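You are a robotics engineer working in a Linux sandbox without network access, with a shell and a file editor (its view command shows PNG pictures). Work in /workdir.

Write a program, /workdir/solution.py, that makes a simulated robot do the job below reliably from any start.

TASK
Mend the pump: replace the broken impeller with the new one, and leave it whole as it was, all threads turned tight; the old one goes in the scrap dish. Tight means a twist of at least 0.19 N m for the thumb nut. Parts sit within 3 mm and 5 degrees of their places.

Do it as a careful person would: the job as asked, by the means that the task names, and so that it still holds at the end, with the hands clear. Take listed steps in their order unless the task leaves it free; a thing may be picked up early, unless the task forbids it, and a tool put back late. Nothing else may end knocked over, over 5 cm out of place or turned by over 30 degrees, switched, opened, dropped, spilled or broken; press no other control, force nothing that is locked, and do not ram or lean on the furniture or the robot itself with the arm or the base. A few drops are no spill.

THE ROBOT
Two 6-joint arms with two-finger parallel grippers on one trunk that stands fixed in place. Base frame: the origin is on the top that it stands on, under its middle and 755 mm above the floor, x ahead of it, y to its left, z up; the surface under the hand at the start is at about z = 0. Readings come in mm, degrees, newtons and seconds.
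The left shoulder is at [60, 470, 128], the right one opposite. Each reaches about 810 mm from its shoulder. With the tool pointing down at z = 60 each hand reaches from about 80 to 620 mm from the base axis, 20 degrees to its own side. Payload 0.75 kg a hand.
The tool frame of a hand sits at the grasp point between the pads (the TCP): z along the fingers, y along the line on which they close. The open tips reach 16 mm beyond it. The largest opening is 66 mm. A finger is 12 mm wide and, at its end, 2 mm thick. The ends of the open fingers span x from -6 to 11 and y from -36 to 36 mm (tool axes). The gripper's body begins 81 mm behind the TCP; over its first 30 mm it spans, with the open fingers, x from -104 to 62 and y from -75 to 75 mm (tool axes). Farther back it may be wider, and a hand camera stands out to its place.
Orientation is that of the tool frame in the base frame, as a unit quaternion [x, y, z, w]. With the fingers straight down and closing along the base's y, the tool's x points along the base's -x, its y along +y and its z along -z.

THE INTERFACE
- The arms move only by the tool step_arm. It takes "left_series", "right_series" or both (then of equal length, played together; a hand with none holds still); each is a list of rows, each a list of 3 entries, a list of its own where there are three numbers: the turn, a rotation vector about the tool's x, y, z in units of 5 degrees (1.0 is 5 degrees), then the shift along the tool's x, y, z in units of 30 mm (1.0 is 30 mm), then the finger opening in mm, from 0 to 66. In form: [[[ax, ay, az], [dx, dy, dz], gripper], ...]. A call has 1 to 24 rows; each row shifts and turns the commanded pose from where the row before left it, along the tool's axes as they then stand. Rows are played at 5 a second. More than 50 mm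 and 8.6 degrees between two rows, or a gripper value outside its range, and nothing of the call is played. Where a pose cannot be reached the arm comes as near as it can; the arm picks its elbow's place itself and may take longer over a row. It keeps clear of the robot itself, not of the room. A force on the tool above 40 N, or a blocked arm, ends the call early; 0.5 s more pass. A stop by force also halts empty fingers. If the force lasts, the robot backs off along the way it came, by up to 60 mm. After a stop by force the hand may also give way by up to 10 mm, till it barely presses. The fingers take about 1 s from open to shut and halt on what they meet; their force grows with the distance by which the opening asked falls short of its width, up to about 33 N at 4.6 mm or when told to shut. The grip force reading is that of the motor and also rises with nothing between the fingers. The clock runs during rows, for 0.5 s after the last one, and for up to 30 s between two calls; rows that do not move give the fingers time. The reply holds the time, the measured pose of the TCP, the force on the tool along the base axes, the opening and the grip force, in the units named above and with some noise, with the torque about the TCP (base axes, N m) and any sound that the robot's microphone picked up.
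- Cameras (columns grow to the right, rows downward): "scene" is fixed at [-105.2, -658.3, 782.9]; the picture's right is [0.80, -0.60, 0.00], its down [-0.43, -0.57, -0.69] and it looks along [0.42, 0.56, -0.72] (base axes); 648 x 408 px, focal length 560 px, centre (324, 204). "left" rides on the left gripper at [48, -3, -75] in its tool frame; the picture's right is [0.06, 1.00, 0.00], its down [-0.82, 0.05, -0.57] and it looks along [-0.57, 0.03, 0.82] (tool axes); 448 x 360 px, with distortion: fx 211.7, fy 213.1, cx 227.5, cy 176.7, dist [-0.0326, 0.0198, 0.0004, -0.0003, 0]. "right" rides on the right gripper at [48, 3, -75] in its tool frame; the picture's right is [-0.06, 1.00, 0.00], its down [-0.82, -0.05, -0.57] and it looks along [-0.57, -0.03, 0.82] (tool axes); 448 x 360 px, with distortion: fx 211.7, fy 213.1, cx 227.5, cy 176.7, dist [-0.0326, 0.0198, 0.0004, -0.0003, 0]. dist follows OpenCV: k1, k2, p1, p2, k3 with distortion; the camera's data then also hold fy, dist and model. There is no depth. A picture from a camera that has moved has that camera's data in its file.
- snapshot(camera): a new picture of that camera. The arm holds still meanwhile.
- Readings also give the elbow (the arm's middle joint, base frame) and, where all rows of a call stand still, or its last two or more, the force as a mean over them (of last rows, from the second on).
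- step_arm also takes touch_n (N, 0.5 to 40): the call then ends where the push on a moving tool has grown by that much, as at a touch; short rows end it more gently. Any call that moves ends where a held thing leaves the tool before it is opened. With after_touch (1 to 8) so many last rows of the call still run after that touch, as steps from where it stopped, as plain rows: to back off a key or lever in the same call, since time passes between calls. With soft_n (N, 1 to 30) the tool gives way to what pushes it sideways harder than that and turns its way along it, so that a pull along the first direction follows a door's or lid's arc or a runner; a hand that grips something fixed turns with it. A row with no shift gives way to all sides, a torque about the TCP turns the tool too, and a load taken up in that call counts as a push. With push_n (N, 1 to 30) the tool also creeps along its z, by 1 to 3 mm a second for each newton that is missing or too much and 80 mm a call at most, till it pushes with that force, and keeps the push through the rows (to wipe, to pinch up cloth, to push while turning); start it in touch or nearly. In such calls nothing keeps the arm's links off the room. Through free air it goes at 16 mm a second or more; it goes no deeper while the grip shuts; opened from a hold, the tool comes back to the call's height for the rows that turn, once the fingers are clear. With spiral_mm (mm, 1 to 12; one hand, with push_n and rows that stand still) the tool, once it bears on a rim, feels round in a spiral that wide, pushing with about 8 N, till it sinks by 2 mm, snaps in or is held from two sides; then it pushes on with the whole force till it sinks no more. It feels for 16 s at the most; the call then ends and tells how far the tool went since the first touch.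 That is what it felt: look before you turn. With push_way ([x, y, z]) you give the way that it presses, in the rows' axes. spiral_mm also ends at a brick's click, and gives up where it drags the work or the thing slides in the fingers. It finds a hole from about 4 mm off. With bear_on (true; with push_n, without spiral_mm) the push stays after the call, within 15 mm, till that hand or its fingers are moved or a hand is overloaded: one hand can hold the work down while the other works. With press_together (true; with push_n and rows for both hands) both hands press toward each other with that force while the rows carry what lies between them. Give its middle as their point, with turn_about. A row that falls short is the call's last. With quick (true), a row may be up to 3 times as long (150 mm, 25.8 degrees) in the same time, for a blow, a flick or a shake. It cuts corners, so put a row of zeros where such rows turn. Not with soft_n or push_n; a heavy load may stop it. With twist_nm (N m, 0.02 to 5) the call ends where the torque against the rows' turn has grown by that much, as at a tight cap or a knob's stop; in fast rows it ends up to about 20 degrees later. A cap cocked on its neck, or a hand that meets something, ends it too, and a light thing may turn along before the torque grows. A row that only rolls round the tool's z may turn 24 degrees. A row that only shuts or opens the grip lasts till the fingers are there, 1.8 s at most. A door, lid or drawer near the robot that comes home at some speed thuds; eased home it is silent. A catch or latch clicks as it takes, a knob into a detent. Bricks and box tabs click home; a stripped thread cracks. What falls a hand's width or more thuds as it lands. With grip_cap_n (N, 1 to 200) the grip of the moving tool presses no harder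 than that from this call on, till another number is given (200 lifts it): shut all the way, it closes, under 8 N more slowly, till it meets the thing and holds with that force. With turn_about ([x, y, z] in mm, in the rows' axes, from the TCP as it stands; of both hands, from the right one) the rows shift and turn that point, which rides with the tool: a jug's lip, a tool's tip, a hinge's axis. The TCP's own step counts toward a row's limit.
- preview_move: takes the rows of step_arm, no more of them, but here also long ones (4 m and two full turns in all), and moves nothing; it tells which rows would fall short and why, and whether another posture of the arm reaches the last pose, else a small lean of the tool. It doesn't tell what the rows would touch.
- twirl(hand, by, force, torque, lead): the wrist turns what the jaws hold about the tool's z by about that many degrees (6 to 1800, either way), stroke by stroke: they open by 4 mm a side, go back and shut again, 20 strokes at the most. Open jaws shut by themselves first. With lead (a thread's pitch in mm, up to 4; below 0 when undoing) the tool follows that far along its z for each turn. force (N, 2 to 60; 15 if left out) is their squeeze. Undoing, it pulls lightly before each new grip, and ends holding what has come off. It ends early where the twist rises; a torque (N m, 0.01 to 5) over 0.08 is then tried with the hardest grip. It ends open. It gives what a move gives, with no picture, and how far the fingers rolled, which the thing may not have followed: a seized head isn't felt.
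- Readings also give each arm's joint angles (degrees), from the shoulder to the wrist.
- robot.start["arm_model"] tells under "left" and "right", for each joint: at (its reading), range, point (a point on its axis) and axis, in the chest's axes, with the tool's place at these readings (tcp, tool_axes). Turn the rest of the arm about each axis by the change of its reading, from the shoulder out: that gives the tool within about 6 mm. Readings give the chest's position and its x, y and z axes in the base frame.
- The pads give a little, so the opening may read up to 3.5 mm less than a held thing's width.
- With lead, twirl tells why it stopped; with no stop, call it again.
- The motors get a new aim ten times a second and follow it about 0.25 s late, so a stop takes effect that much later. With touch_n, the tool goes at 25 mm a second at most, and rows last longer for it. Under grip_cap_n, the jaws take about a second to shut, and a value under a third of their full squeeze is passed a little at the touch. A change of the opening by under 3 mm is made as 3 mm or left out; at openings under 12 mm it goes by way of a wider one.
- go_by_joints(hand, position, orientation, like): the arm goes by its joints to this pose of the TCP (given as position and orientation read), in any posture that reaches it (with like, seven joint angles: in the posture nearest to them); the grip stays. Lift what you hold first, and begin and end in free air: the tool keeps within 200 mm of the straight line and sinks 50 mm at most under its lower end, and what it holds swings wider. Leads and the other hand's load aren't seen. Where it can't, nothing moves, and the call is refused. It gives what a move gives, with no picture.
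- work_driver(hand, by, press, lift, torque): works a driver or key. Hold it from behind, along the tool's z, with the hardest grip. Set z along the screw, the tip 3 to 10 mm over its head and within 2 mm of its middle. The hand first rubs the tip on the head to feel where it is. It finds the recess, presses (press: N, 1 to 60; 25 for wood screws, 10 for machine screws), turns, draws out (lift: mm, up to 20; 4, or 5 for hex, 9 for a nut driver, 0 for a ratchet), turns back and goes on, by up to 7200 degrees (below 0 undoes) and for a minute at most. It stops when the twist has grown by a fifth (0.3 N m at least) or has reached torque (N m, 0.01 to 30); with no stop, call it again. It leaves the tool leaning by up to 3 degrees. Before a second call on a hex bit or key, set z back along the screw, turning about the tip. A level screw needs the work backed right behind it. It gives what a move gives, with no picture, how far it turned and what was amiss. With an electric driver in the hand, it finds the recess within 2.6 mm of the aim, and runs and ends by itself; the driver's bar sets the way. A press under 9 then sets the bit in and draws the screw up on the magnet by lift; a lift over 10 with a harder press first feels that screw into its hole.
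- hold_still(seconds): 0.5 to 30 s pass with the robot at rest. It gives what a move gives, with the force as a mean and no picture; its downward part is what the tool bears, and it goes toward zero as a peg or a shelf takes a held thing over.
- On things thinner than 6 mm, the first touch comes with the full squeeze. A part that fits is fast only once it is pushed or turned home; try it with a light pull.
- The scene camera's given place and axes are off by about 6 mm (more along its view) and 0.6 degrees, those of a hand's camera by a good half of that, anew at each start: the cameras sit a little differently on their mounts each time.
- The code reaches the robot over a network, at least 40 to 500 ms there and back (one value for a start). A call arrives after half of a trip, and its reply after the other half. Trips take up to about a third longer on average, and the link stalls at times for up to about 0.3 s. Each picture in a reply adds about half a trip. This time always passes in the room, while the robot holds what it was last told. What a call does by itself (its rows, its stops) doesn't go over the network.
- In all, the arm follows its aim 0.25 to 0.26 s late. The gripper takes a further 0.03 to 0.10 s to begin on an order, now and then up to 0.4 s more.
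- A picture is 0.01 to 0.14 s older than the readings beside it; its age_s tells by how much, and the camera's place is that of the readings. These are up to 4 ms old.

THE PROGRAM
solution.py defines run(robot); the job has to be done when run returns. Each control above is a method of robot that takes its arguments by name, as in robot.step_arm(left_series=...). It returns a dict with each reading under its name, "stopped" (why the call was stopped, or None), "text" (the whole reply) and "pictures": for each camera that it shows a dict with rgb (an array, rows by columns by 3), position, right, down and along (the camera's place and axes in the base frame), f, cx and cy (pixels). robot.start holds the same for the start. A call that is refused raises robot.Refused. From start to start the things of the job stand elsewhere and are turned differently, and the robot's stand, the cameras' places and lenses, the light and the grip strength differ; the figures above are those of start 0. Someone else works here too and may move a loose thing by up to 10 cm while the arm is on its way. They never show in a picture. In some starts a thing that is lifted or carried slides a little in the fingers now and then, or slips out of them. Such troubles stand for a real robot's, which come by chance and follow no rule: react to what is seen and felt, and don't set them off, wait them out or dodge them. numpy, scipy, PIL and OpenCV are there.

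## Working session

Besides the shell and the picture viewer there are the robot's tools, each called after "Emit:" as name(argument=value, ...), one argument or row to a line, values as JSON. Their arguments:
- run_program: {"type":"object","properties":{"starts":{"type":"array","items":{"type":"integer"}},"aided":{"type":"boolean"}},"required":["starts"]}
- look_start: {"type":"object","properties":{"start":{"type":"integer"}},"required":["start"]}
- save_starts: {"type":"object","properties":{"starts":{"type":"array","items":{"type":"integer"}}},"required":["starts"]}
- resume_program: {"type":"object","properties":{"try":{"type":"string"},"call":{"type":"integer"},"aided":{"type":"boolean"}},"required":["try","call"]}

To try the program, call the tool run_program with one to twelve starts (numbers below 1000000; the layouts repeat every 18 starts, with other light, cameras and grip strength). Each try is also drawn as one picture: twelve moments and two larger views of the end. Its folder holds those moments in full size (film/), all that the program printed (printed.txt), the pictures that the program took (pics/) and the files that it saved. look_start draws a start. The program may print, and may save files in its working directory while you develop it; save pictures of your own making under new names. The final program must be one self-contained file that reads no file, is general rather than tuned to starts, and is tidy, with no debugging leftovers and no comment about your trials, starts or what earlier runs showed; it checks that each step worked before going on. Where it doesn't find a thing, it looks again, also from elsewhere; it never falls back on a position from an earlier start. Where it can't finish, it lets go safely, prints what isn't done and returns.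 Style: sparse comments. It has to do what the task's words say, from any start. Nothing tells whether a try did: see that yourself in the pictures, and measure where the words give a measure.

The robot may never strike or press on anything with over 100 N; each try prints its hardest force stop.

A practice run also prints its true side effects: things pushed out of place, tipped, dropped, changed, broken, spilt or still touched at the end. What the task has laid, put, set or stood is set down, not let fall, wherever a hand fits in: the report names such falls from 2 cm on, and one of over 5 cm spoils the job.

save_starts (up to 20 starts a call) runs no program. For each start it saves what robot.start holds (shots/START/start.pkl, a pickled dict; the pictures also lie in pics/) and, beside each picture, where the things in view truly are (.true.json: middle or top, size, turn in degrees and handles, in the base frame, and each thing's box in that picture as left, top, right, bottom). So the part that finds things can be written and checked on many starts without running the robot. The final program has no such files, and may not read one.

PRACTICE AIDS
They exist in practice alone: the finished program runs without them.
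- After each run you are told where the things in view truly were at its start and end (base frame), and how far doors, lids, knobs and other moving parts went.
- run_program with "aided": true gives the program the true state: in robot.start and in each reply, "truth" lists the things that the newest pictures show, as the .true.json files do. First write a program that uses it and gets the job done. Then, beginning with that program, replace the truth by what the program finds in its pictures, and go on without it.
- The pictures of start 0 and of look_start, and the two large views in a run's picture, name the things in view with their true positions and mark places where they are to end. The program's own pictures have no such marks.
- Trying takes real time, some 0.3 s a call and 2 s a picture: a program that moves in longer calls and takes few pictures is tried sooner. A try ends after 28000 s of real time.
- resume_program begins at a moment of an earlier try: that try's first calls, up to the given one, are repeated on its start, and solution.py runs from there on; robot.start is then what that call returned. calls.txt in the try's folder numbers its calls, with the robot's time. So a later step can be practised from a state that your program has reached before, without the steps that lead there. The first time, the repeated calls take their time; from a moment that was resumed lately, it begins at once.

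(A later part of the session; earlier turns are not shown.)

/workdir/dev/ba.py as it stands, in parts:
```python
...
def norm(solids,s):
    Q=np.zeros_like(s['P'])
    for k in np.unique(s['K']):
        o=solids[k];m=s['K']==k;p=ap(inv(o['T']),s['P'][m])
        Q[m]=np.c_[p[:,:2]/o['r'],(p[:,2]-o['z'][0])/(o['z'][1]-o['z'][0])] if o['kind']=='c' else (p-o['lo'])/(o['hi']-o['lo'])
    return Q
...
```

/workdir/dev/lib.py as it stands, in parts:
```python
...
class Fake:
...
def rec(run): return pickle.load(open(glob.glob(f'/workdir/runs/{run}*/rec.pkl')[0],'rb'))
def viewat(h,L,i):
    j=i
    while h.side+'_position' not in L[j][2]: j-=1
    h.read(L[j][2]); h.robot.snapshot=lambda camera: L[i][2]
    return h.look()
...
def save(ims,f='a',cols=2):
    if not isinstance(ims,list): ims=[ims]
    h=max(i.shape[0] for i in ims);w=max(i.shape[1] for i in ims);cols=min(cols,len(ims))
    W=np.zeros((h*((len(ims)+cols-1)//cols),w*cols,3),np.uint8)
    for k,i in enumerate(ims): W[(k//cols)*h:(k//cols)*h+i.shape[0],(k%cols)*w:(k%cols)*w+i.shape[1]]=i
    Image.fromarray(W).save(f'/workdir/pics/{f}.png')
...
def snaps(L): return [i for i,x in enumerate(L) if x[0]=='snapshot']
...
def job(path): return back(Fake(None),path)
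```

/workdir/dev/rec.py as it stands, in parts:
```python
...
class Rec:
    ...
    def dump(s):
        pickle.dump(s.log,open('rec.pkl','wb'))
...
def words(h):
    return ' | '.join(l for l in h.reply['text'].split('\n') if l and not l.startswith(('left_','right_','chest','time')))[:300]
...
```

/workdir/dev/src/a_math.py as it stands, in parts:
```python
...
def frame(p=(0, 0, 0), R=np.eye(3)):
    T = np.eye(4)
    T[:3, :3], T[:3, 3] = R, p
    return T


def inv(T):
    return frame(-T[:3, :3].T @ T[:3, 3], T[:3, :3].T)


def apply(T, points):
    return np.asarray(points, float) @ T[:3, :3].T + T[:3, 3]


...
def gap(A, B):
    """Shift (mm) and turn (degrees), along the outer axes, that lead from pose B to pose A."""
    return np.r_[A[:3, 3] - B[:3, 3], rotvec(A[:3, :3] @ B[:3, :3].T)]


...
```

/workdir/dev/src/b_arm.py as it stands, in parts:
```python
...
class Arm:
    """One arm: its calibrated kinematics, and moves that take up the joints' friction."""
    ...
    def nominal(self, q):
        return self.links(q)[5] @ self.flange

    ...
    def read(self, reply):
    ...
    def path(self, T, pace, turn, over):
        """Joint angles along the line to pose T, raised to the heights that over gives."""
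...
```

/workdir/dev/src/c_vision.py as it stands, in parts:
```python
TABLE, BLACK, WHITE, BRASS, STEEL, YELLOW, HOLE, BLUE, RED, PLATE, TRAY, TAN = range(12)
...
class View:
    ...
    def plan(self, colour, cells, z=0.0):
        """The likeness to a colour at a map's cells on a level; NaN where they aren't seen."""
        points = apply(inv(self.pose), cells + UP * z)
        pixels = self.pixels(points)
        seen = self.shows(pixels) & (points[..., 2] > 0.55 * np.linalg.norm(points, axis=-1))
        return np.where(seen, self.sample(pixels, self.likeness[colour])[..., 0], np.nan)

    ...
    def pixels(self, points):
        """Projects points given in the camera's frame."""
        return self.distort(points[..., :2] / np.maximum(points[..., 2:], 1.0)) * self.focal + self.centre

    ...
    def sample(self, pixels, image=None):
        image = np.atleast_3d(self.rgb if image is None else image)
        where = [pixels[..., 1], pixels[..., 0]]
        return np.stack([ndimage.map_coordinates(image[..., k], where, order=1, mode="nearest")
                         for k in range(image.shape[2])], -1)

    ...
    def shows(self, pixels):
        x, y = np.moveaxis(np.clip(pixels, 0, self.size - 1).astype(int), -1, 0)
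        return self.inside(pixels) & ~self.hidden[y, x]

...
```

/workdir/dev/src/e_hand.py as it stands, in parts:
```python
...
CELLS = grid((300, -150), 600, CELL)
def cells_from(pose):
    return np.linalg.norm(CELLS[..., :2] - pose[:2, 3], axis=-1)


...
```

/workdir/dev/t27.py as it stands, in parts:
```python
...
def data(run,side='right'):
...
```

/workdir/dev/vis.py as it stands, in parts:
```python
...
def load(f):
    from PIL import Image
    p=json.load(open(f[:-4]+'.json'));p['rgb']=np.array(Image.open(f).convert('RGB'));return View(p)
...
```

```bash
cd /workdir/dev; cat > t29.py <<'E'
from t27 import *
runs=['016_start0','016_start1','016_start2','016_start7','015_start0','015_start1','014_start3']
for side in ('right','left'):
  for run in runs:
    f=f'/tmp/{run}{side}.d'
    if not os.path.exists(f): pickle.dump(data(run,side),open(f,'wb'))
    D=pickle.load(open(f,'rb'))
    out=[]
    for j in (1,2):
        R=[]
        for d in D:
            mv=d['q'][j]-d['q0'][j]; last=d['last'][j]
            if not(d['n']>2 and np.abs(d['qs'][-1]-d['qs'][-2]).max()<0.01) or (d['w']<45 and d['z']<125): continue
            if abs(last)<0.6 or mv*last<0 or abs(mv)<0.5: continue
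            R.append((np.sign(mv),-d['J'][2,j]*57.3/(400,250)[j-1]-1,d['qc'][j]-d['q'][j]))
        R=np.array(R)
        for s in (1,-1):
            r=R[R[:,0]==s]
            if len(r)<3: out.append('-'); continue
            A=np.c_[np.ones(len(r)),r[:,1]]
            x=least_squares(lambda x:np.r_[A@x-r[:,2],.05*x[1]],np.zeros(2),loss='soft_l1',f_scale=.1).x
            out.append(f'{len(r)} {x} {np.median(np.abs(A@x-r[:,2])):.2f}')
    print(side,run,' | '.join(out))
D=pickle.load(open('/tmp/016_start0right.d','rb'))
print([(d['i'],round(d['qc'][5]-d['q'][5],2)) for d in D if d['w']>60 and d['n']>2])
E
python3 t29.py
```

```text
right 016_start0 29 [ 0.1  -0.44] 0.21 | 21 [-1.78 -1.56] 0.24 | 24 [-0.09  0.23] 0.24 | 35 [-2.26  6.28] 0.23
right 016_start1 25 [ 0.07 -1.15] 0.20 | 16 [-2.13 -2.53] 0.17 | 17 [-0.07  0.4 ] 0.20 | 28 [-1.13  1.58] 0.32
right 016_start2 15 [-0.1  -0.97] 0.07 | 7 [-1.91 -2.1 ] 0.09 | 8 [-0.03  0.33] 0.04 | 18 [-0.86 -0.3 ] 0.25
right 016_start7 28 [-0.05 -0.32] 0.13 | 19 [-2.16 -2.11] 0.18 | 20 [-0.05  0.84] 0.17 | 32 [-0.93  0.27] 0.16
right 015_start0 4 [0.28 2.37] 0.10 | - | - | 4 [-1.11 -0.36] 0.17
right 015_start1 21 [ 0.08 -0.47] 0.22 | 14 [-2.25 -2.61] 0.11 | 14 [ 1.06 -4.5 ] 0.21 | 25 [-0.01 -3.1 ] 0.38
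right 014_start3 - | - | - | -
left 016_start0 10 [-0.17 -0.83] 0.06 | 5 [-2.05 -0.61] 0.09 | 7 [0.08 0.16] 0.17 | 8 [-0.45 -1.06] 0.12
left 016_start1 10 [-0.2  -0.09] 0.04 | 5 [-1.96 -1.6 ] 0.03 | 7 [-0.05  0.35] 0.05 | 5 [-0.79  0.32] 0.01
left 016_start2 5 [-0.03 -1.92] 0.12 | 3 [-2.17 -0.24] 0.16 | 5 [-0.29  0.22] 0.14 | 5 [-1.11  0.91] 0.03
left 016_start7 10 [ 0.04 -0.26] 0.11 | 5 [-1.9  -0.26] 0.16 | 8 [-0.05 -0.46] 0.09 | 9 [-1.18  0.91] 0.14Traceback (most recent call last):
  File "/workdir/dev/t29.py", line 18, in <module>
    r=R[R[:,0]==s]
        ~^^^^^
IndexError: too many indices for array: array is 1-dimensional, but 2 were indexed
```

```bash
cd /workdir/dev; python3 - <<'E'
from t27 import *
for run in ('016_start0','016_start7'):
  D=pickle.load(open(f'/tmp/{run}right.d','rb'))
  print(' '.join(f"{d['i']}:{d['qc'][5]-d['q'][5]:.1f}" for d in D if d['n']>2 and np.abs(d['qs'][-1]-d['qs'][-2]).max()<0.01))
D=pickle.load(open(f'/tmp/016_start0right.d','rb'))
for d in D:
    if 365<=d['i']<=385: print(d['i'],d['n'],'set',np.clip(d['qc']-d['q0'],-9,9),'moved',np.clip(d['q']-d['q0'],-9,9),'lag',d['qc']-d['q'],round(d['z'],1))
E
```

```text
2:-0.5 4:0.1 6:0.4 8:0.2 10:-0.3 12:0.1 14:0.4 16:0.5 18:-0.1 20:-0.3 22:0.2 24:-0.0 26:-0.3 28:-0.0 30:-0.2 33:0.7 60:0.4 62:0.2 65:0.4 104:-0.0 106:0.4 108:0.3 110:0.1 111:0.3 112:-0.1 115:-0.6 116:0.1 118:0.1 120:-0.3 161:-0.4 164:-0.0 166:-0.4 167:-0.2 168:-0.0 171:-0.6 172:-0.2 174:-0.2 176:-0.5 216:-0.5 218:-0.3 220:-0.9 221:-0.6 222:-0.8 225:-1.1 226:-0.5 228:-0.7 233:-0.3 237:-0.7 238:0.2 240:0.1 241:-0.1 242:0.1 245:-0.2 260:-0.4 262:-0.6 264:-0.9 267:-0.8 269:-0.8 275:-1.5 277:-1.3 278:-0.9 279:-1.2 280:-1.1 283:-1.5 284:-0.5 286:-0.6 288:-0.6 291:-0.8 294:-0.6 295:-2.1 297:-0.9 298:-0.5 299:-1.3 302:-0.9 326:-1.0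 328:-0.7 329:-0.7 333:-0.9 343:-0.4 344:-0.7 346:-0.8 347:-0.7 355:-0.5 356:-0.7 357:-0.6 358:-0.6 361:-1.2 362:-1.0 365:-1.5 367:-1.2 368:-1.6 377:-1.6 387:-1.6 388:-0.6 390:-0.5 391:-0.7 393:-0.6 401:-0.4 404:-0.2 406:-0.1 407:0.1 409:0.1 413:-0.1 414:-0.1 416:0.1 417:0.2 425:-0.0 426:0.1 428:0.3 431:-0.2 435:-0.2 437:0.2 438:0.2 440:0.7 448:-0.1 452:0.0 453:0.1 456:0.1 537:0.6 538:1.1 541:0.1 543:0.9 544:0.8 546:1.0 551:0.8 556:0.7 557:0.8 566:0.5 610:-0.0 613:0.0 615:0.1 617:-0.3 619:71.1 621:76.4 623:71.2 625:76.3 627:71.4
2:-0.2 4:0.3 6:0.3 8:0.5 10:0.1 12:0.4 14:0.3 16:0.2 18:-0.3 20:-0.2 22:0.3 24:-0.1 26:-0.3 28:-0.2 30:-0.2 33:0.3 60:0.2 62:-0.1 65:0.0 103:-0.3 105:-0.3 107:-0.5 108:-0.3 109:-0.2 112:-0.6 114:0.5 116:0.1 121:-0.1 155:-0.2 158:-0.3 160:-0.2 161:0.2 162:0.2 165:-0.4 166:-0.0 168:-0.5 170:-0.5 202:-0.3 204:0.1 206:-0.9 207:-0.6 208:-0.5 211:-0.5 212:-0.1 214:-0.5 219:-0.3 221:-0.3 222:0.1 224:-0.1 225:0.2 226:0.6 229:-0.1 246:0.2 248:0.1 251:-0.2 255:-0.2 257:0.2 263:-0.7 265:-0.1 266:0.2 267:-0.3 268:-0.1 271:-0.3 272:-0.4 274:-0.4 276:0.1 281:-0.0 289:0.1 290:-0.4 292:0.1 293:-0.7 327:-0.3 329:-0.0 331:0.1 333:0.5 343:-0.0 344:0.1 346:-0.0 354:-0.0 355:0.1 357:0.2 360:0.0 361:0.4 364:-0.3 366:-0.1 369:-0.2 373:0.0 374:0.2 376:0.1 377:0.2 384:-0.0 392:0.2 395:0.1 397:0.2 398:-0.0 400:0.0 404:0.1 405:0.0 407:-0.2 408:0.2 413:-0.0 414:-0.0 416:0.3 419:-0.1 423:0.2 425:0.2 428:0.4 432:-0.2 436:-0.3 445:-0.1 482:0.1 484:-0.1 487:-0.2 489:-0.4 492:0.2 498:-0.2 500:-0.3 502:0.2 511:-0.0 557:-0.3 560:0.4 562:0.1 563:-0.2 564:-0.1 567:-0.1 569:-0.2 571:-0.1 572:0.1 578:-0.2 619:0.1
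365 19 set [ 9.   -9.    9.    0.03 -9.   -9.  ] moved [ 9.   -9.    9.   -0.05 -9.   -9.  ] lag [-0.62  0.15  0.02  0.08 -0.17 -1.52] 63.3
367 4 set [-0.85  1.66  3.83  0.14 -5.5  -1.51] moved [-0.04  1.77  3.35 -0.05 -4.95 -0.32] lag [-0.81 -0.11  0.48  0.19 -0.55 -1.19] 41.2
368 3 set [-0.81  1.08  1.15  0.26 -2.41 -1.19] moved [ 0.11  1.16  0.69 -0.06 -1.94  0.43] lag [-0.92 -0.09  0.46  0.32 -0.46 -1.61] 33.2
369 2 set [-0.22 -0.59 -0.39 -0.91  0.04 -0.3 ] moved [ 0.2   0.04 -0.21 -0.68  0.18  0.83] lag [-0.43 -0.64 -0.17 -0.24 -0.15 -1.13] 33.8
370 2 set [-0.26 -0.59 -0.38 -0.55  0.35 -0.75] moved [ 0.06  0.06 -0.13 -0.1   0.31  0.13] lag [-0.32 -0.66 -0.25 -0.45  0.03 -0.88] 34.0
371 2 set [-0.3  -0.6  -0.38 -0.57  0.24 -0.85] moved [ 0.27 -0.03 -0.15 -0.78  0.13  0.3 ] lag [-0.57 -0.57 -0.23  0.21  0.11 -1.15] 34.7
372 2 set [-0.35 -2.31  0.69  0.14 -0.51 -0.69] moved [-0.03 -0.6   0.02  0.05  0.01  0.26] lag [-0.32 -1.71  0.67  0.08 -0.52 -0.95] 37.4
373 2 set [-0.38 -1.76  0.83  0.08 -0.58 -1.05] moved [ 0.11 -0.13  0.24 -0.11 -0.03  0.18] lag [-0.49 -1.63  0.59  0.19 -0.55 -1.23] 37.0
374 2 set [-0.44 -0.79  0.61  0.05 -0.68 -1.11] moved [ 0.18  0.    0.2  -0.45 -0.18  0.64] lag [-0.62 -0.8   0.41  0.5  -0.5  -1.75] 36.2
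375 2 set [-0.48 -1.02  0.46  0.33 -0.6  -1.44] moved [ 0.09 -0.01  0.01 -0.   -0.    0.09] lag [-0.58 -1.01  0.45  0.34 -0.6  -1.54] 36.2
376 2 set [-0.54 -1.04  0.59  0.29 -0.68 -1.46] moved [0. 0. 0. 0. 0. 0.] lag [-0.54 -1.04  0.59  0.29 -0.68 -1.46] 36.2
377 6 set [-1.81  3.59  1.9   2.39 -5.32 -4.04] moved [-0.94  3.22  1.27  1.83 -4.3  -2.42] lag [-0.87  0.37  0.64  0.56 -1.02 -1.62] 16.9
378 2 set [-0.22 -0.56 -0.37 -0.81  0.23 -0.23] moved [ 0.14  0.   -0.18 -0.83  0.28  0.74] lag [-0.36 -0.57 -0.2   0.02 -0.04 -0.97] 17.5
379 2 set [-0.23 -0.54 -0.36 -0.15  0.33 -0.65] moved [-0.01  0.03 -0.07 -0.    0.03 -0.01] lag [-0.22 -0.57 -0.29 -0.15  0.29 -0.64] 17.6
380 2 set [-0.26 -0.54 -0.35 -0.15  0.49 -0.71] moved [ 0.19 -0.01 -0.18 -0.21  0.69  0.51] lag [-0.46 -0.52 -0.17  0.06 -0.2  -1.22] 18.3
381 2 set [-0.34  0.03  0.64 -0.22 -1.22 -0.98] moved [ 0.1   0.01  0.32 -0.15 -0.73  0.2 ] lag [-0.44  0.03  0.32 -0.07 -0.49 -1.18] 17.1
382 2 set [-0.39 -1.72  0.49 -0.27 -0.75 -1.01] moved [ 0.14 -0.18  0.2  -0.38 -0.25  0.41] lag [-0.53 -1.54  0.29  0.12 -0.5  -1.42] 17.2
383 2 set [-0.44 -0.09  0.36  0.12 -0.61 -1.17] moved [-0.09 -0.08  0.13  0.23 -0.22 -0.26] lag [-0.34 -0.01  0.23 -0.11 -0.39 -0.91] 17.1
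384 2 set [-0.43  0.49  0.28 -0.09 -0.48 -1.16] moved [ 0.02  0.   -0.   -0.    0.    0.02] lag [-0.45  0.49  0.28 -0.08 -0.48 -1.19] 17.1
385 2 set [-0.47  0.72  0.42 -0.15 -0.56 -1.21] moved [ 0.2   0.04 -0.08 -0.35  0.14  0.22] lag [-0.68  0.68  0.5   0.2  -0.69 -1.43] 17.2
```

```bash
cd /workdir/dev; python3 - <<'E'
from t27 import *
D=pickle.load(open(f'/tmp/016_start0right.d','rb'))
prev=None
for d in D:
    if 160<=d['i']<=365 and (d['n']>2):
        lag=d['qc']-d['q']; e=d['J']@(lag*[1,0,0,1,1,1])
        print(d['i'],d['n'],'mv',np.abs(d['q']-d['q0']).max().round(0),'lag',lag[[0,3,4,5]].round(1),'yaw',e[5].round(1),end=' || ')
E
```

```text
160 15 mv 339.0 lag [-0.1 -0.1 -0.1 -1.5] yaw 1.5 || 161 6 mv 2.0 lag [ 0.  -0.1  0.8 -0.4] yaw 0.5 || 162 24 mv 81.0 lag [-0.2  0.   0.1 -0.5] yaw 0.2 || 163 24 mv 88.0 lag [-0.   0.  -0.1 -0. ] yaw 0.0 || 164 6 mv 18.0 lag [ 0.1 -0.1 -0.3 -0. ] yaw 0.1 || 166 9 mv 7.0 lag [ 0.3  0.1 -0.4 -0.4] yaw 0.7 || 167 3 mv 1.0 lag [ 0.3 -0.1 -0.2 -0.2] yaw 0.5 || 168 4 mv 1.0 lag [ 0.2  0.1 -0.1 -0. ] yaw 0.2 || 171 6 mv 8.0 lag [ 0.   0.   0.2 -0.6] yaw 0.7 || 172 21 mv 147.0 lag [ 0.1  0.2  0.4 -0.2] yaw 0.3 || 174 6 mv 19.0 lag [ 0.2 -0.   0.2 -0.2] yaw 0.4 || 176 5 mv 3.0 lag [ 0.  -0.2 -0.2 -0.5] yaw 0.6 || 179 15 mv 334.0 lag [-0.1 -0.2  0.  -1.1] yaw 1.1 || 181 15 mv 339.0 lag [-0.1 -0.   0.   0.2] yaw -0.3 || 186 15 mv 339.0 lag [-0.2 -0.1  0.  -1.2] yaw 1.1 || 188 15 mv 339.0 lag [-0.1 -0.1  0.4  0.1] yaw -0.2 || 193 15 mv 339.0 lag [-0.2 -0.2  0.2 -1.4] yaw 1.3 || 195 15 mv 339.0 lag [-0.1 -0.   0.2 -0.1] yaw -0.0 || 198 15 mv 339.0 lag [ 0.  -0.2  0.1 -1.1] yaw 1.2 || 200 15 mv 339.0 lag [-0.2  0.   0.3  0.2] yaw -0.3 || 204 15 mv 339.0 lag [-0.1 -0.3  0.1 -1.2] yaw 1.2 || 206 15 mv 340.0 lag [-0.2 -0.   0.3 -0. ] yaw -0.1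 || 210 15 mv 339.0 lag [-0.1 -0.3  0.2 -1. ] yaw 1.0 || 212 15 mv 340.0 lag [-0.1 -0.1  0.3 -0.5] yaw 0.5 || 215 15 mv 340.0 lag [-0.1 -0.1  0.2 -1. ] yaw 0.9 || 216 6 mv 3.0 lag [ 0.  -0.   0.5 -0.5] yaw 0.5 || 217 24 mv 158.0 lag [ 0.1  0.1 -0.3 -0.5] yaw 0.5 || 218 5 mv 29.0 lag [ 0.1  0.  -0.2 -0.3] yaw 0.4 || 220 9 mv 7.0 lag [-0.2 -0.  -0.4 -0.9] yaw 0.7 || 221 7 mv 2.0 lag [-0.3  0.1  0.7 -0.6] yaw 0.2 || 222 9 mv 0.0 lag [-0.3 -0.2  0.7 -0.8] yaw 0.6 || 225 6 mv 8.0 lag [-0.2  0.3  0.1 -1.1] yaw 0.7 || 226 10 mv 35.0 lag [-0.3  0.   0.5 -0.5] yaw 0.2 || 228 4 mv 2.0 lag [-0.1 -0.   0.2 -0.7] yaw 0.6 || 233 6 mv 4.0 lag [-0.  -0.1  0.2 -0.3] yaw 0.3 || 237 16 mv 11.0 lag [-0.1  0.1  0.5 -0.7] yaw 0.6 || 238 21 mv 68.0 lag [ 0.6 -0.1 -0.2  0.2] yaw 0.5 || 240 10 mv 8.0 lag [ 0.7 -0.1  0.1  0.1] yaw 0.6 || 241 5 mv 0.0 lag [ 0.7  0.1 -0.4 -0.1] yaw 0.7 || 242 4 mv 1.0 lag [ 0.5  0.1 -0.4  0.1] yaw 0.4 || 245 6 mv 9.0 lag [ 0.4 -0.   0.3 -0.2] yaw 0.7 || 260 21 mv 145.0 lag [ 0.   0.2  0.6 -0.4] yaw 0.4 || 262 5 mv 10.0 lag [-0.2 -0.1  0.4 -0.6] yaw 0.4 || 264 5 mv 3.0 lag [-0.2  0.3 -0.  -0.9] yaw 0.6 || 267 19 mv 6.0 lag [-0.2 -0.1  0.6 -0.8] yaw 0.7 || 269 4 mv 5.0 lag [-0.1  0.1  0.4 -0.8] yaw 0.7 || 274 24 mv 89.0 lag [-0.3  0.2 -0.3 -1.5] yaw 1.1 || 275 17 mv 56.0 lag [-0.4  0.1 -0.5 -1.5] yaw 0.9 || 277 9 mv 7.0 lag [-0.7 -0.1 -0.3 -1.3] yaw 0.6 || 278 3 mv 1.0 lag [-0.6 -0.4 -0.4 -0.9] yaw 0.5 || 279 4 mv 1.0 lag [-0.8 -0.1 -0.7 -1.2] yaw 0.5 || 280 4 mv 0.0 lag [-0.8  0.1 -1.4 -1.1] yaw 0.3 || 283 6 mv 10.0 lag [-0.6  0.4  0.1 -1.5] yaw 0.7 || 284 13 mv 65.0 lag [-0.   0.  -0.3 -0.5] yaw 0.5 || 286 11 mv 35.0 lag [ 0.3 -0.   0.  -0.6] yaw 0.9 || 288 6 mv 12.0 lag [-0.1 -0.  -0.  -0.6] yaw 0.4 || 291 5 mv 3.0 lag [-0.1  0.3 -0.5 -0.8] yaw 0.5 || 294 10 mv 6.0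 lag [ 0.1 -0.1  0.3 -0.6] yaw 0.7 || 295 15 mv 41.0 lag [-1.4  0.3 -1.3 -2.1] yaw 0.5 || 297 11 mv 11.0 lag [-0.4 -0.  -0.7 -0.9] yaw 0.5 || 298 5 mv 1.0 lag [-0.3 -0.1 -0.6 -0.5] yaw 0.3 || 299 5 mv 1.0 lag [-0.5 -0.  -1.3 -1.3] yaw 0.9 || 302 6 mv 12.0 lag [-0.3  0.1 -0.  -0.9] yaw 0.5 || 326 18 mv 84.0 lag [ 0.1  0.5  0.1 -1. ] yaw 1.0 || 328 4 mv 7.0 lag [-0.3  0.1  0.3 -0.7] yaw 0.5 || 329 3 mv 1.0 lag [-0.2 -0.1 -0.1 -0.7] yaw 0.5 || 333 6 mv 3.0 lag [-0.2  0.2 -0.2 -0.9] yaw 0.7 || 343 4 mv 3.0 lag [ 0.   0.1 -0.2 -0.4] yaw 0.4 || 344 13 mv 56.0 lag [-0.1  0.2 -0.6 -0.7] yaw 0.5 || 346 5 mv 7.0 lag [-0.4  0.4 -0.8 -0.8] yaw 0.3 || 347 5 mv 3.0 lag [-0.2  0.2 -0.3 -0.7] yaw 0.5 || 355 9 mv 1.0 lag [-0.  -0.1  0.4 -0.5] yaw 0.5 || 356 5 mv 4.0 lag [-0.2 -0.1 -0.1 -0.7] yaw 0.6 || 357 3 mv 0.0 lag [-0.2 -0.3 -0.4 -0.6] yaw 0.5 || 358 4 mv 0.0 lag [-0.3 -0.1 -0.9 -0.6] yaw 0.4 || 361 5 mv 7.0 lag [-0.3  0.   0.3 -1.2] yaw 0.9 || 362 6 mv 7.0 lag [-0.4  0.2  0.4 -1. ] yaw 0.6 || 365 19 mv 59.0 lag [-0.6  0.1 -0.2 -1.5] yaw 0.8 || 
```

```bash
cd /workdir/dev; python3 - <<'E'
from t27 import *
for run in ('016_start0','016_start7','016_start1','016_start2'):
  L=rec(run); D=pickle.load(open(f'/tmp/{run}right.d','rb')); a=Arm(Fake(L[0][2]),'right')
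  G=[i for i,x in enumerate(L) if x[0]=='go_by_joints' and x[1]['hand']=='right']
  for g,nx in zip(G,G[1:]+[9999]):
    kw=L[g][1]; C=frame(kw['position'],Rotation.from_quat(kw['orientation']).as_matrix()); a.read(L[g][2])
    S=[d for d in D if g<d['i']<nx and d['n']>2 and np.abs(d['qs'][-1]-d['qs'][-2]).max()<0.01 and d['z']>40]
    if not S: continue
    e=np.array([d['J']@((d['qc']-d['q'])*[1,0,0,1,0,1]) for d in S])
    print(run,g,'asked-measured',gap(C,a.nominal(a.q)),'later yaw',np.median(e[:,5]).round(2),len(S))
  print(words(type('H',(),{'reply':L[G[0]][2]})))
E
```

```text
016_start0 1 asked-measured [ 0.2  0.2  0.1 -0.  -0.   0. ] later yaw 0.42 76
016_start0 400 asked-measured [ 0.1 -0.1  0.8 -0.  -0.  -0. ] later yaw -0.08 26
016_start0 609 asked-measured [ 0.5  -0.1   0.7   0.13 -0.19 -0.01] later yaw -69.47 9

016_start7 1 asked-measured [ 0.  0.  0.  0. -0. -0.] later yaw 0.19 56
016_start7 326 asked-measured [ 0.3   0.2  -1.   -0.14  0.08  0.  ] later yaw -0.09 16
016_start7 391 asked-measured [-0.1   0.1   1.5   0.22 -0.13 -0.01] later yaw 0.02 17
016_start7 481 asked-measured [ 0.3   0.6   3.1   0.25 -0.27 -0.01] later yaw -0.05 7
016_start7 556 asked-measured [-0.1   0.2   1.6   0.28 -0.23 -0.01] later yaw -0.03 8
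016_start7 618 asked-measured [ 0.1   0.2   0.5   0.15 -0.07 -0.01] later yaw 0.07 1

016_start1 3 asked-measured [ 0.  -0.1  0.4  0.   0.   0. ] later yaw 0.27 75
016_start1 396 asked-measured [ 0.6  -0.1   1.8   0.13 -0.22  0.  ] later yaw -0.06 18
016_start1 473 asked-measured [-0.1   0.1   2.    0.06 -0.15  0.  ] later yaw 0.0 7

016_start2 1 asked-measured [ 0.   -0.1   0.1  -0.11 -0.    0.  ] later yaw 0.04 27
016_start2 174 asked-measured [-0.1   0.2  -0.5   0.15 -0.06 -0.  ] later yaw -0.09 5
016_start2 224 asked-measured [ 0.1   0.4  -0.1   0.06 -0.1  -0.  ] later yaw -0.13 4
```

```bash
cd /workdir/dev; python3 - <<'E'
from t27 import *
for run,a,b in (('016_start0',326,343),('016_start1',335,345)):
  D=pickle.load(open(f'/tmp/{run}right.d','rb')); L=rec(run); h=job(run+'/9').right
  for d in D:
    if a<=d['i']<=b:
        h.read(L[d['i']][2]); print(d['i'],d['n'],'q',d['q'][1:3],'lag',(d['qc']-d['q'])[[1,2,4]],h.position,h.force,h.width)
  print([t for t in L[327][2]['truth'] if 'new' in t['name'] or 'tray' in t['name']])
L=rec('016_start7'); print([(i,x[2]['stopped'][:70]) for i,x in enumerate(L) if x[2].get('stopped')])
E
```

```text
326 18 q [40.17 57.42] lag [-0.49 -0.55  0.11] [181.27  52.49  78.75] [ -4.2 -21.3  -3.2] 65.8
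328 4 q [39.84 64.49] lag [-1.77 -0.31  0.27] [181.45  41.29  45.55] [-0.5 -1.4 -2.5] 55.7
329 3 q [39.87 65.15] lag [-2.69 -0.18 -0.07] [182.32  40.89  41.85] [ 4.9 22.2 -1.2] 55.7
330 2 q [39.72 64.38] lag [-2.47 -0.37 -0.21] [183.85  42.9   47.16] [ 2.3  6.5 -3.5] 55.7
331 2 q [39.62 65.02] lag [-2.48 -0.32 -0.01] [183.06  39.71  44.93] [ 6.1 22.4 -1.8] 55.7
332 2 q [38.92 65.1 ] lag [-2.14 -1.35 -0.03] [182.94  41.51  50.9 ] [ 0.8  4.1 -5. ] 55.7
333 6 q [40.89 66.98] lag [-0.02 -0.19 -0.23] [182.1   40.4   23.23] [0.8 3.4 5.1] 55.7
334 2 q [40.88 66.34] lag [-2.34 -0.57 -0.27] [183.02  42.1   26.62] [ 0.2 -2.4 -6.2] 55.9
335 2 q [40.86 66.31] lag [-2.45  0.04 -0.19] [182.94  42.21  26.94] [ 3.1 13.3 -3.1] 55.7
336 2 q [40.8  66.44] lag [-2.68  0.1  -0.16] [182.83  41.91  26.83] [ 5.2 21.6 -2.9] 55.7
337 2 q [40.66 66.26] lag [-2.87 -0.23 -0.37] [182.94  42.51  29.02] [ 2.5 12.8 -4.3] 55.9
338 2 q [39.9 66.8] lag [-2.36 -0.31  0.04] [182.72  42.63  33.25] [ 5.6 22.  -2. ] 55.7
339 2 q [40.01 66.65] lag [ 0.7  -0.84 -0.31] [183.53  42.93  33.06] [ -5.5 -22.3   7.8] 55.7
340 2 q [40.08 66.54] lag [ 0.95 -0.28 -0.34] [183.52  43.11  32.95] [ -2.3 -12.3  10.2] 55.4
341 2 q [40.1  66.54] lag [ 1.25  0.04 -0.38] [183.59  42.99  32.71] [ -3.4 -13.6  13.7] 55.7
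342 1 q [40.11 66.48] lag [ 1.24  0.11 -0.34] [181.11  44.01  32.99] [ 1.   7.7 20.3] 40.5
343 4 q [40.01 64.71] lag [-2.63 -0.44 -0.19] [181.72  43.39  42.8 ] [ 0.2 -0.3 -7.8] 40.5
[{'name': 'new impeller', 'centre': [181.0, 43.0, 16.0], 'size': [42.0, 42.0, 20.0], 'yaw': 77.0, 'tilt': 0, 'foot_top_z': [6.0, 26.0]}, {'name': 'pump spares tray', 'centre': [325.0, 150.0, 8.0], 'size': [270.0, 340.0, 16.0], 'yaw': -90.0, 'tilt': 0, 'foot_top_z': [0.0, 16.0]}]
335 6 q [42.35 63.15] lag [ 0.22  1.45 -1.61] [167.32  53.38  32.13] [ 1.2  5.1 21.7] 56.0
336 2 q [42.31 63.27] lag [-0.33  0.56 -0.48] [167.41  53.4   31.94] [-1.  -6.   6.4] 56.0
337 2 q [42.32 63.24] lag [-0.42  0.81 -0.67] [167.39  53.43  31.97] [-1.9 -6.7  7.2] 55.6
338 2 q [42.27 63.35] lag [-0.33  0.82 -0.6 ] [167.39  53.44  31.88] [ 2.6 11.4 13.6] 55.6
339 2 q [42.26 63.34] lag [-0.26  1.04 -0.77] [167.39  53.44  31.98] [ -1.7 -17.    5.9] 55.6
340 2 q [42.4  63.11] lag [-0.21  1.41 -1.1 ] [167.37  53.44  31.91] [ 1.5  1.  12.2] 55.6
341 2 q [42.4  63.11] lag [-0.9   1.39 -1.01] [167.37  53.44  31.91] [1.4 2.3 8.3] 55.6
342 2 q [42.27 63.35] lag [-0.85  1.29 -0.81] [167.39  53.44  31.88] [1.6 1.5 7.3] 55.6
343 2 q [42.27 63.35] lag [-0.39  1.45 -0.98] [167.39  53.44  31.88] [ 0.9 -3.5  8.2] 55.6
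344 1 q [42.29 63.36] lag [-0.41  1.44 -0.92] [160.67  54.93  31.65] [-0.7  4.3  9.6] 40.2
345 5 q [42.3  60.85] lag [-2.69  0.27 -0.21] [161.58  57.41  44.32] [-2.6 -4.2 -6.8] 40.2
[{'name': 'new impeller', 'centre': [185.0, 45.0, 16.0], 'size': [42.0, 42.0, 20.0], 'yaw': 166.0, 'tilt': 0, 'foot_top_z': [6.0, 26.0]}, {'name': 'pump spares tray', 'centre': [324.0, 150.0, 8.0], 'size': [270.0, 340.0, 16.0], 'yaw': -90.0, 'tilt': 0, 'foot_top_z': [0.0, 16.0]}]
[(294, 'stopped in row 5 (right hand): the force on the tool passed its limit '), (462, 'stopped in row 7 (right hand): the torque grew by the amount asked; th'), (549, 'stopped in row 9 (right hand): the torque grew by the amount asked; th'), (612, 'stopped in row 9 (right hand): the torque grew by the amount asked; th')]
```

```bash
cd /workdir/shots; ls | tr '\n' ' '; python3 - <<'E'
import json,glob
for s in range(18):
    T={}
    for f in glob.glob(f'/workdir/shots/{s}/pics/*.true.json'):
        d=json.load(open(f)); d=d if isinstance(d,list) else d.get('things',d)
        for t in d:
            if 'centre' in t: T[t['name']]=t
    if s==0: print({k:(v['centre'],v['size']) for k,v in T.items()})
    print(s,*[(k.split()[-1][:4],*[int(c) for c in v['centre'][:2]],int(v['yaw'])) for k,v in T.items() if 'nut' not in k and 'housing' not in k and 'cap' not in k and 'broken' not in k])
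E
```

```text
0 1 10 11 12 13 14 15 16 17 2 3 4 5 6 7 8 9 {'drain pump motor': ([229.0, -112.0, 52.0], [150.0, 136.0, 103.0]), 'new impeller': ([304.0, 140.0, 16.0], [42.0, 42.0, 20.0]), 'pump housing': ([227.0, -112.0, 90.0], [112.0, 126.0, 68.0]), 'thumb nut': ([216.0, -162.0, 104.0], [25.0, 25.0, 16.0]), 'scrap dish': ([252.0, -356.0, 15.0], [130.0, 100.0, 30.0]), 'sparkling water jug': ([635.0, -460.0, 65.0], [115.0, 72.0, 130.0]), 'pump spares tray': ([325.0, 150.0, 8.0], [270.0, 340.0, 16.0])}
0 ('moto', 229, -112, -79) ('impe', 304, 140, 155) ('dish', 252, -356, -69) ('jug', 635, -460, 0) ('tray', 325, 150, -90)
1 ('moto', 355, -94, -84) ('impe', 292, 149, -147) ('tray', 325, 150, -90) ('dish', 243, -304, -100) ('leaf', 595, -100, -90) ('tier', 60, -140, -81) ('jug', 635, 260, 0)
2 ('moto', 299, -129, -106) ('impe', 275, 110, -90) ('dish', 242, -352, -87) ('jug', 635, -460, 0)
3 ('moto', 226, -130, -94) ('impe', 294, 134, -9) ('dish', 268, -354, -111) ('jug', 635, 260, 0) ('jug', 635, -460, 0) ('tier', 60, -140, -81) ('leaf', 595, -100, -90) ('tray', 325, 150, -90)
4 ('moto', 399, -138, -91) ('impe', 275, 110, -90) ('dish', 251, -303, -81) ('jug', 635, 260, 0) ('leaf', 595, -100, -90) ('tier', 60, -140, -81) ('jug', 635, -460, 0) ('tray', 325, 150, -90)
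5 ('moto', 406, -106, -53) ('impe', 355, 105, -112) ('tray', 375, 150, -90) ('dish', 320, -304, -102) ('tier', 110, -140, -81) ('leaf', 645, -100, -90)
6 ('moto', 360, -120, -53) ('impe', 275, 110, -90) ('dish', 264, -334, -96) ('jug', 635, -460, 0) ('jug', 635, 260, 0) ('leaf', 595, -100, -90) ('tray', 325, 150, -90)
7 ('moto', 360, -110, -94) ('impe', 291, 144, -151) ('dish', 249, -330, -99) ('tier', 60, -140, -81) ('leaf', 595, -100, -90)
8 ('moto', 311, -109, -131) ('impe', 250, 99, -12) ('dish', 218, -338, -99) ('jug', 585, -460, 0) ('jug', 585, 260, 0) ('leaf', 545, -100, -90) ('tray', 275, 150, -90)
9 ('moto', 345, -124, -40) ('impe', 295, 135, -178) ('tray', 324, 146, -90) ('dish', 254, -317, -106) ('jug', 619, -511, 0) ('tier', 60, -140, -81) ('leaf', 595, -100, -90)
10 ('moto', 334, -107, -80) ('impe', 243, 151, 32) ('jug', 585, -460, 0) ('dish', 196, -339, -71) ('jug', 585, 260, 0) ('leaf', 545, -100, -90) ('tray', 275, 150, -90)
11 ('moto', 375, -140, -66) ('impe', 286, 102, -36) ('dish', 227, -334, -92) ('jug', 635, 260, 0) ('tier', 60, -140, -81) ('leaf', 595, -100, -90) ('jug', 635, -460, 0) ('tray', 325, 150, -90)
12 ('moto', 336, -141, -58) ('impe', 233, 132, -14) ('jug', 585, 260, 0) ('dish', 210, -331, -98) ('tray', 275, 150, -90) ('jug', 585, -460, 0) ('leaf', 545, -100, -90)
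13 ('moto', 276, -110, -126) ('impe', 275, 110, -90) ('dish', 245, -338, -88) ('jug', 635, -460, 0) ('jug', 635, 260, 0) ('tray', 325, 150, -90)
14 ('moto', 360, -105, -60) ('impe', 285, 119, -143) ('dish', 234, -347, -62) ('jug', 635, 260, 0) ('leaf', 595, -100, -90) ('tier', 60, -140, -81) ('jug', 635, -460, 0) ('tray', 325, 150, -90)
15 ('moto', 380, -104, -111) ('impe', 275, 110, -90) ('dish', 252, -309, -56) ('jug', 635, -460, 0) ('leaf', 595, -100, -90) ('jug', 635, 260, 0) ('tray', 325, 150, -90) ('tier', 60, -140, -81)
16 ('moto', 328, -117, -61) ('impe', 246, 131, 95) ('tray', 272, 137, -89) ('leaf', 545, -100, -90) ('dish', 209, -344, -51) ('jug', 585, -460, 0) ('tier', 10, -140, -81) ('jug', 585, 260, 0)
17 ('moto', 338, -140, -119) ('impe', 309, 132, 74) ('dish', 277, -325, -88) ('jug', 635, -460, 0) ('tray', 325, 150, -90) ('tier', 60, -140, -81)
```

```bash
cd /workdir/dev; python3 - <<'E'
from lib import *
ims=[]
for run in ('016_start0','016_start1','016_start7'):
    J=job(run+'/5'); h=J.right
    f=h.floor[TABLE]; im=np.zeros(f.shape+(3,),np.uint8); im[f>0]=(120,70,40); im[f>50]=(200,140,80)
    reach=cells_from(frame(h.shoulder)); im[(abs(reach-215)<2.5)|(abs(reach-380)<2.5)]=(0,0,255); im[abs(cells_from(J.pump)-175)<2.5]=(0,255,0)
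    for p in J.lying.values(): im[cells_from(p)<10]=(255,255,0)
    im=im[20:200,20:180][::-1,::-1]
    ims.append(cv2.resize(np.ascontiguousarray(im),None,fx=2.3,fy=2.3,interpolation=0))
save(ims,cols=3)
a=Image.open('/workdir/pics/a.png'); b=Image.open('/workdir/start0/pics/000_scene.png').convert('RGB')
W=Image.new('RGB',(a.width,a.height+b.height)); W.paste(a); W.paste(b,(0,a.height)); 
import glob
c=Image.open(sorted(glob.glob('/workdir/runs/016_start0/pics/*right.png'))[5]).convert('RGB'); W.paste(c,(b.width,a.height)); W.save('/workdir/pics/a.png')
E
```

```text
(no output)
```

View /workdir/pics/a.png

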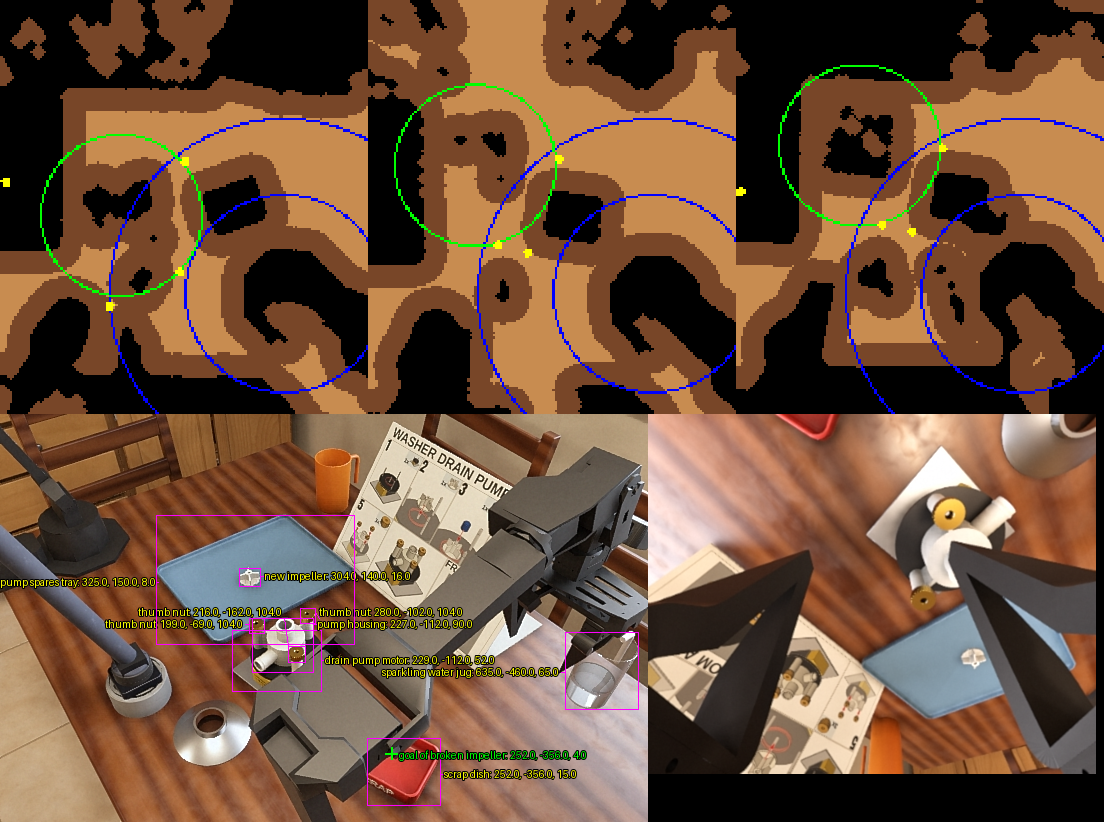

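```bash
cd /workdir/dev; cat > t30.py <<'E'
from lib import *
ims=[]
for run in ('016_start0','016_start1','016_start7','016_start2'):
    J=job(run+'/1'); h=J.right; L=rec(run)
    V=[viewat(h,L,i) for i in snaps(L) if i<33 and L[i][1]['camera']=='right']
    P=np.array([v.plan(TABLE,CELLS) for v in V]); n=np.isfinite(P).sum(0); m=np.nansum(P,0)/np.maximum(n,1)
    C=[]
    for v in V:
        pts=apply(inv(v.pose),CELLS); px=v.pixels(pts); seen=v.shows(px)&(pts[...,2]>0.55*np.linalg.norm(pts,axis=-1))
        C.append(np.where(seen[...,None],v.sample(px),np.nan))
    med=np.nan_to_num(np.nanmedian(C,0)).astype(np.uint8)
    g=np.zeros(m.shape+(3,),np.uint8); g[:]=(m*255)[...,None]; g[n<2]=(60,0,0)
    reach=cells_from(frame(h.shoulder))
    for im in (g,med):
        im[(abs(reach-215)<2.5)|(abs(reach-400)<2.5)]=(0,0,255)
        ims.append(cv2.resize(np.ascontiguousarray(im[40:190,0:180][::-1,::-1]),None,fx=1.7,fy=1.7,interpolation=0))
save(ims[0::2]+ims[1::2],cols=4)
E
python3 t30.py 2>/dev/null
```

```text
(no output)
```

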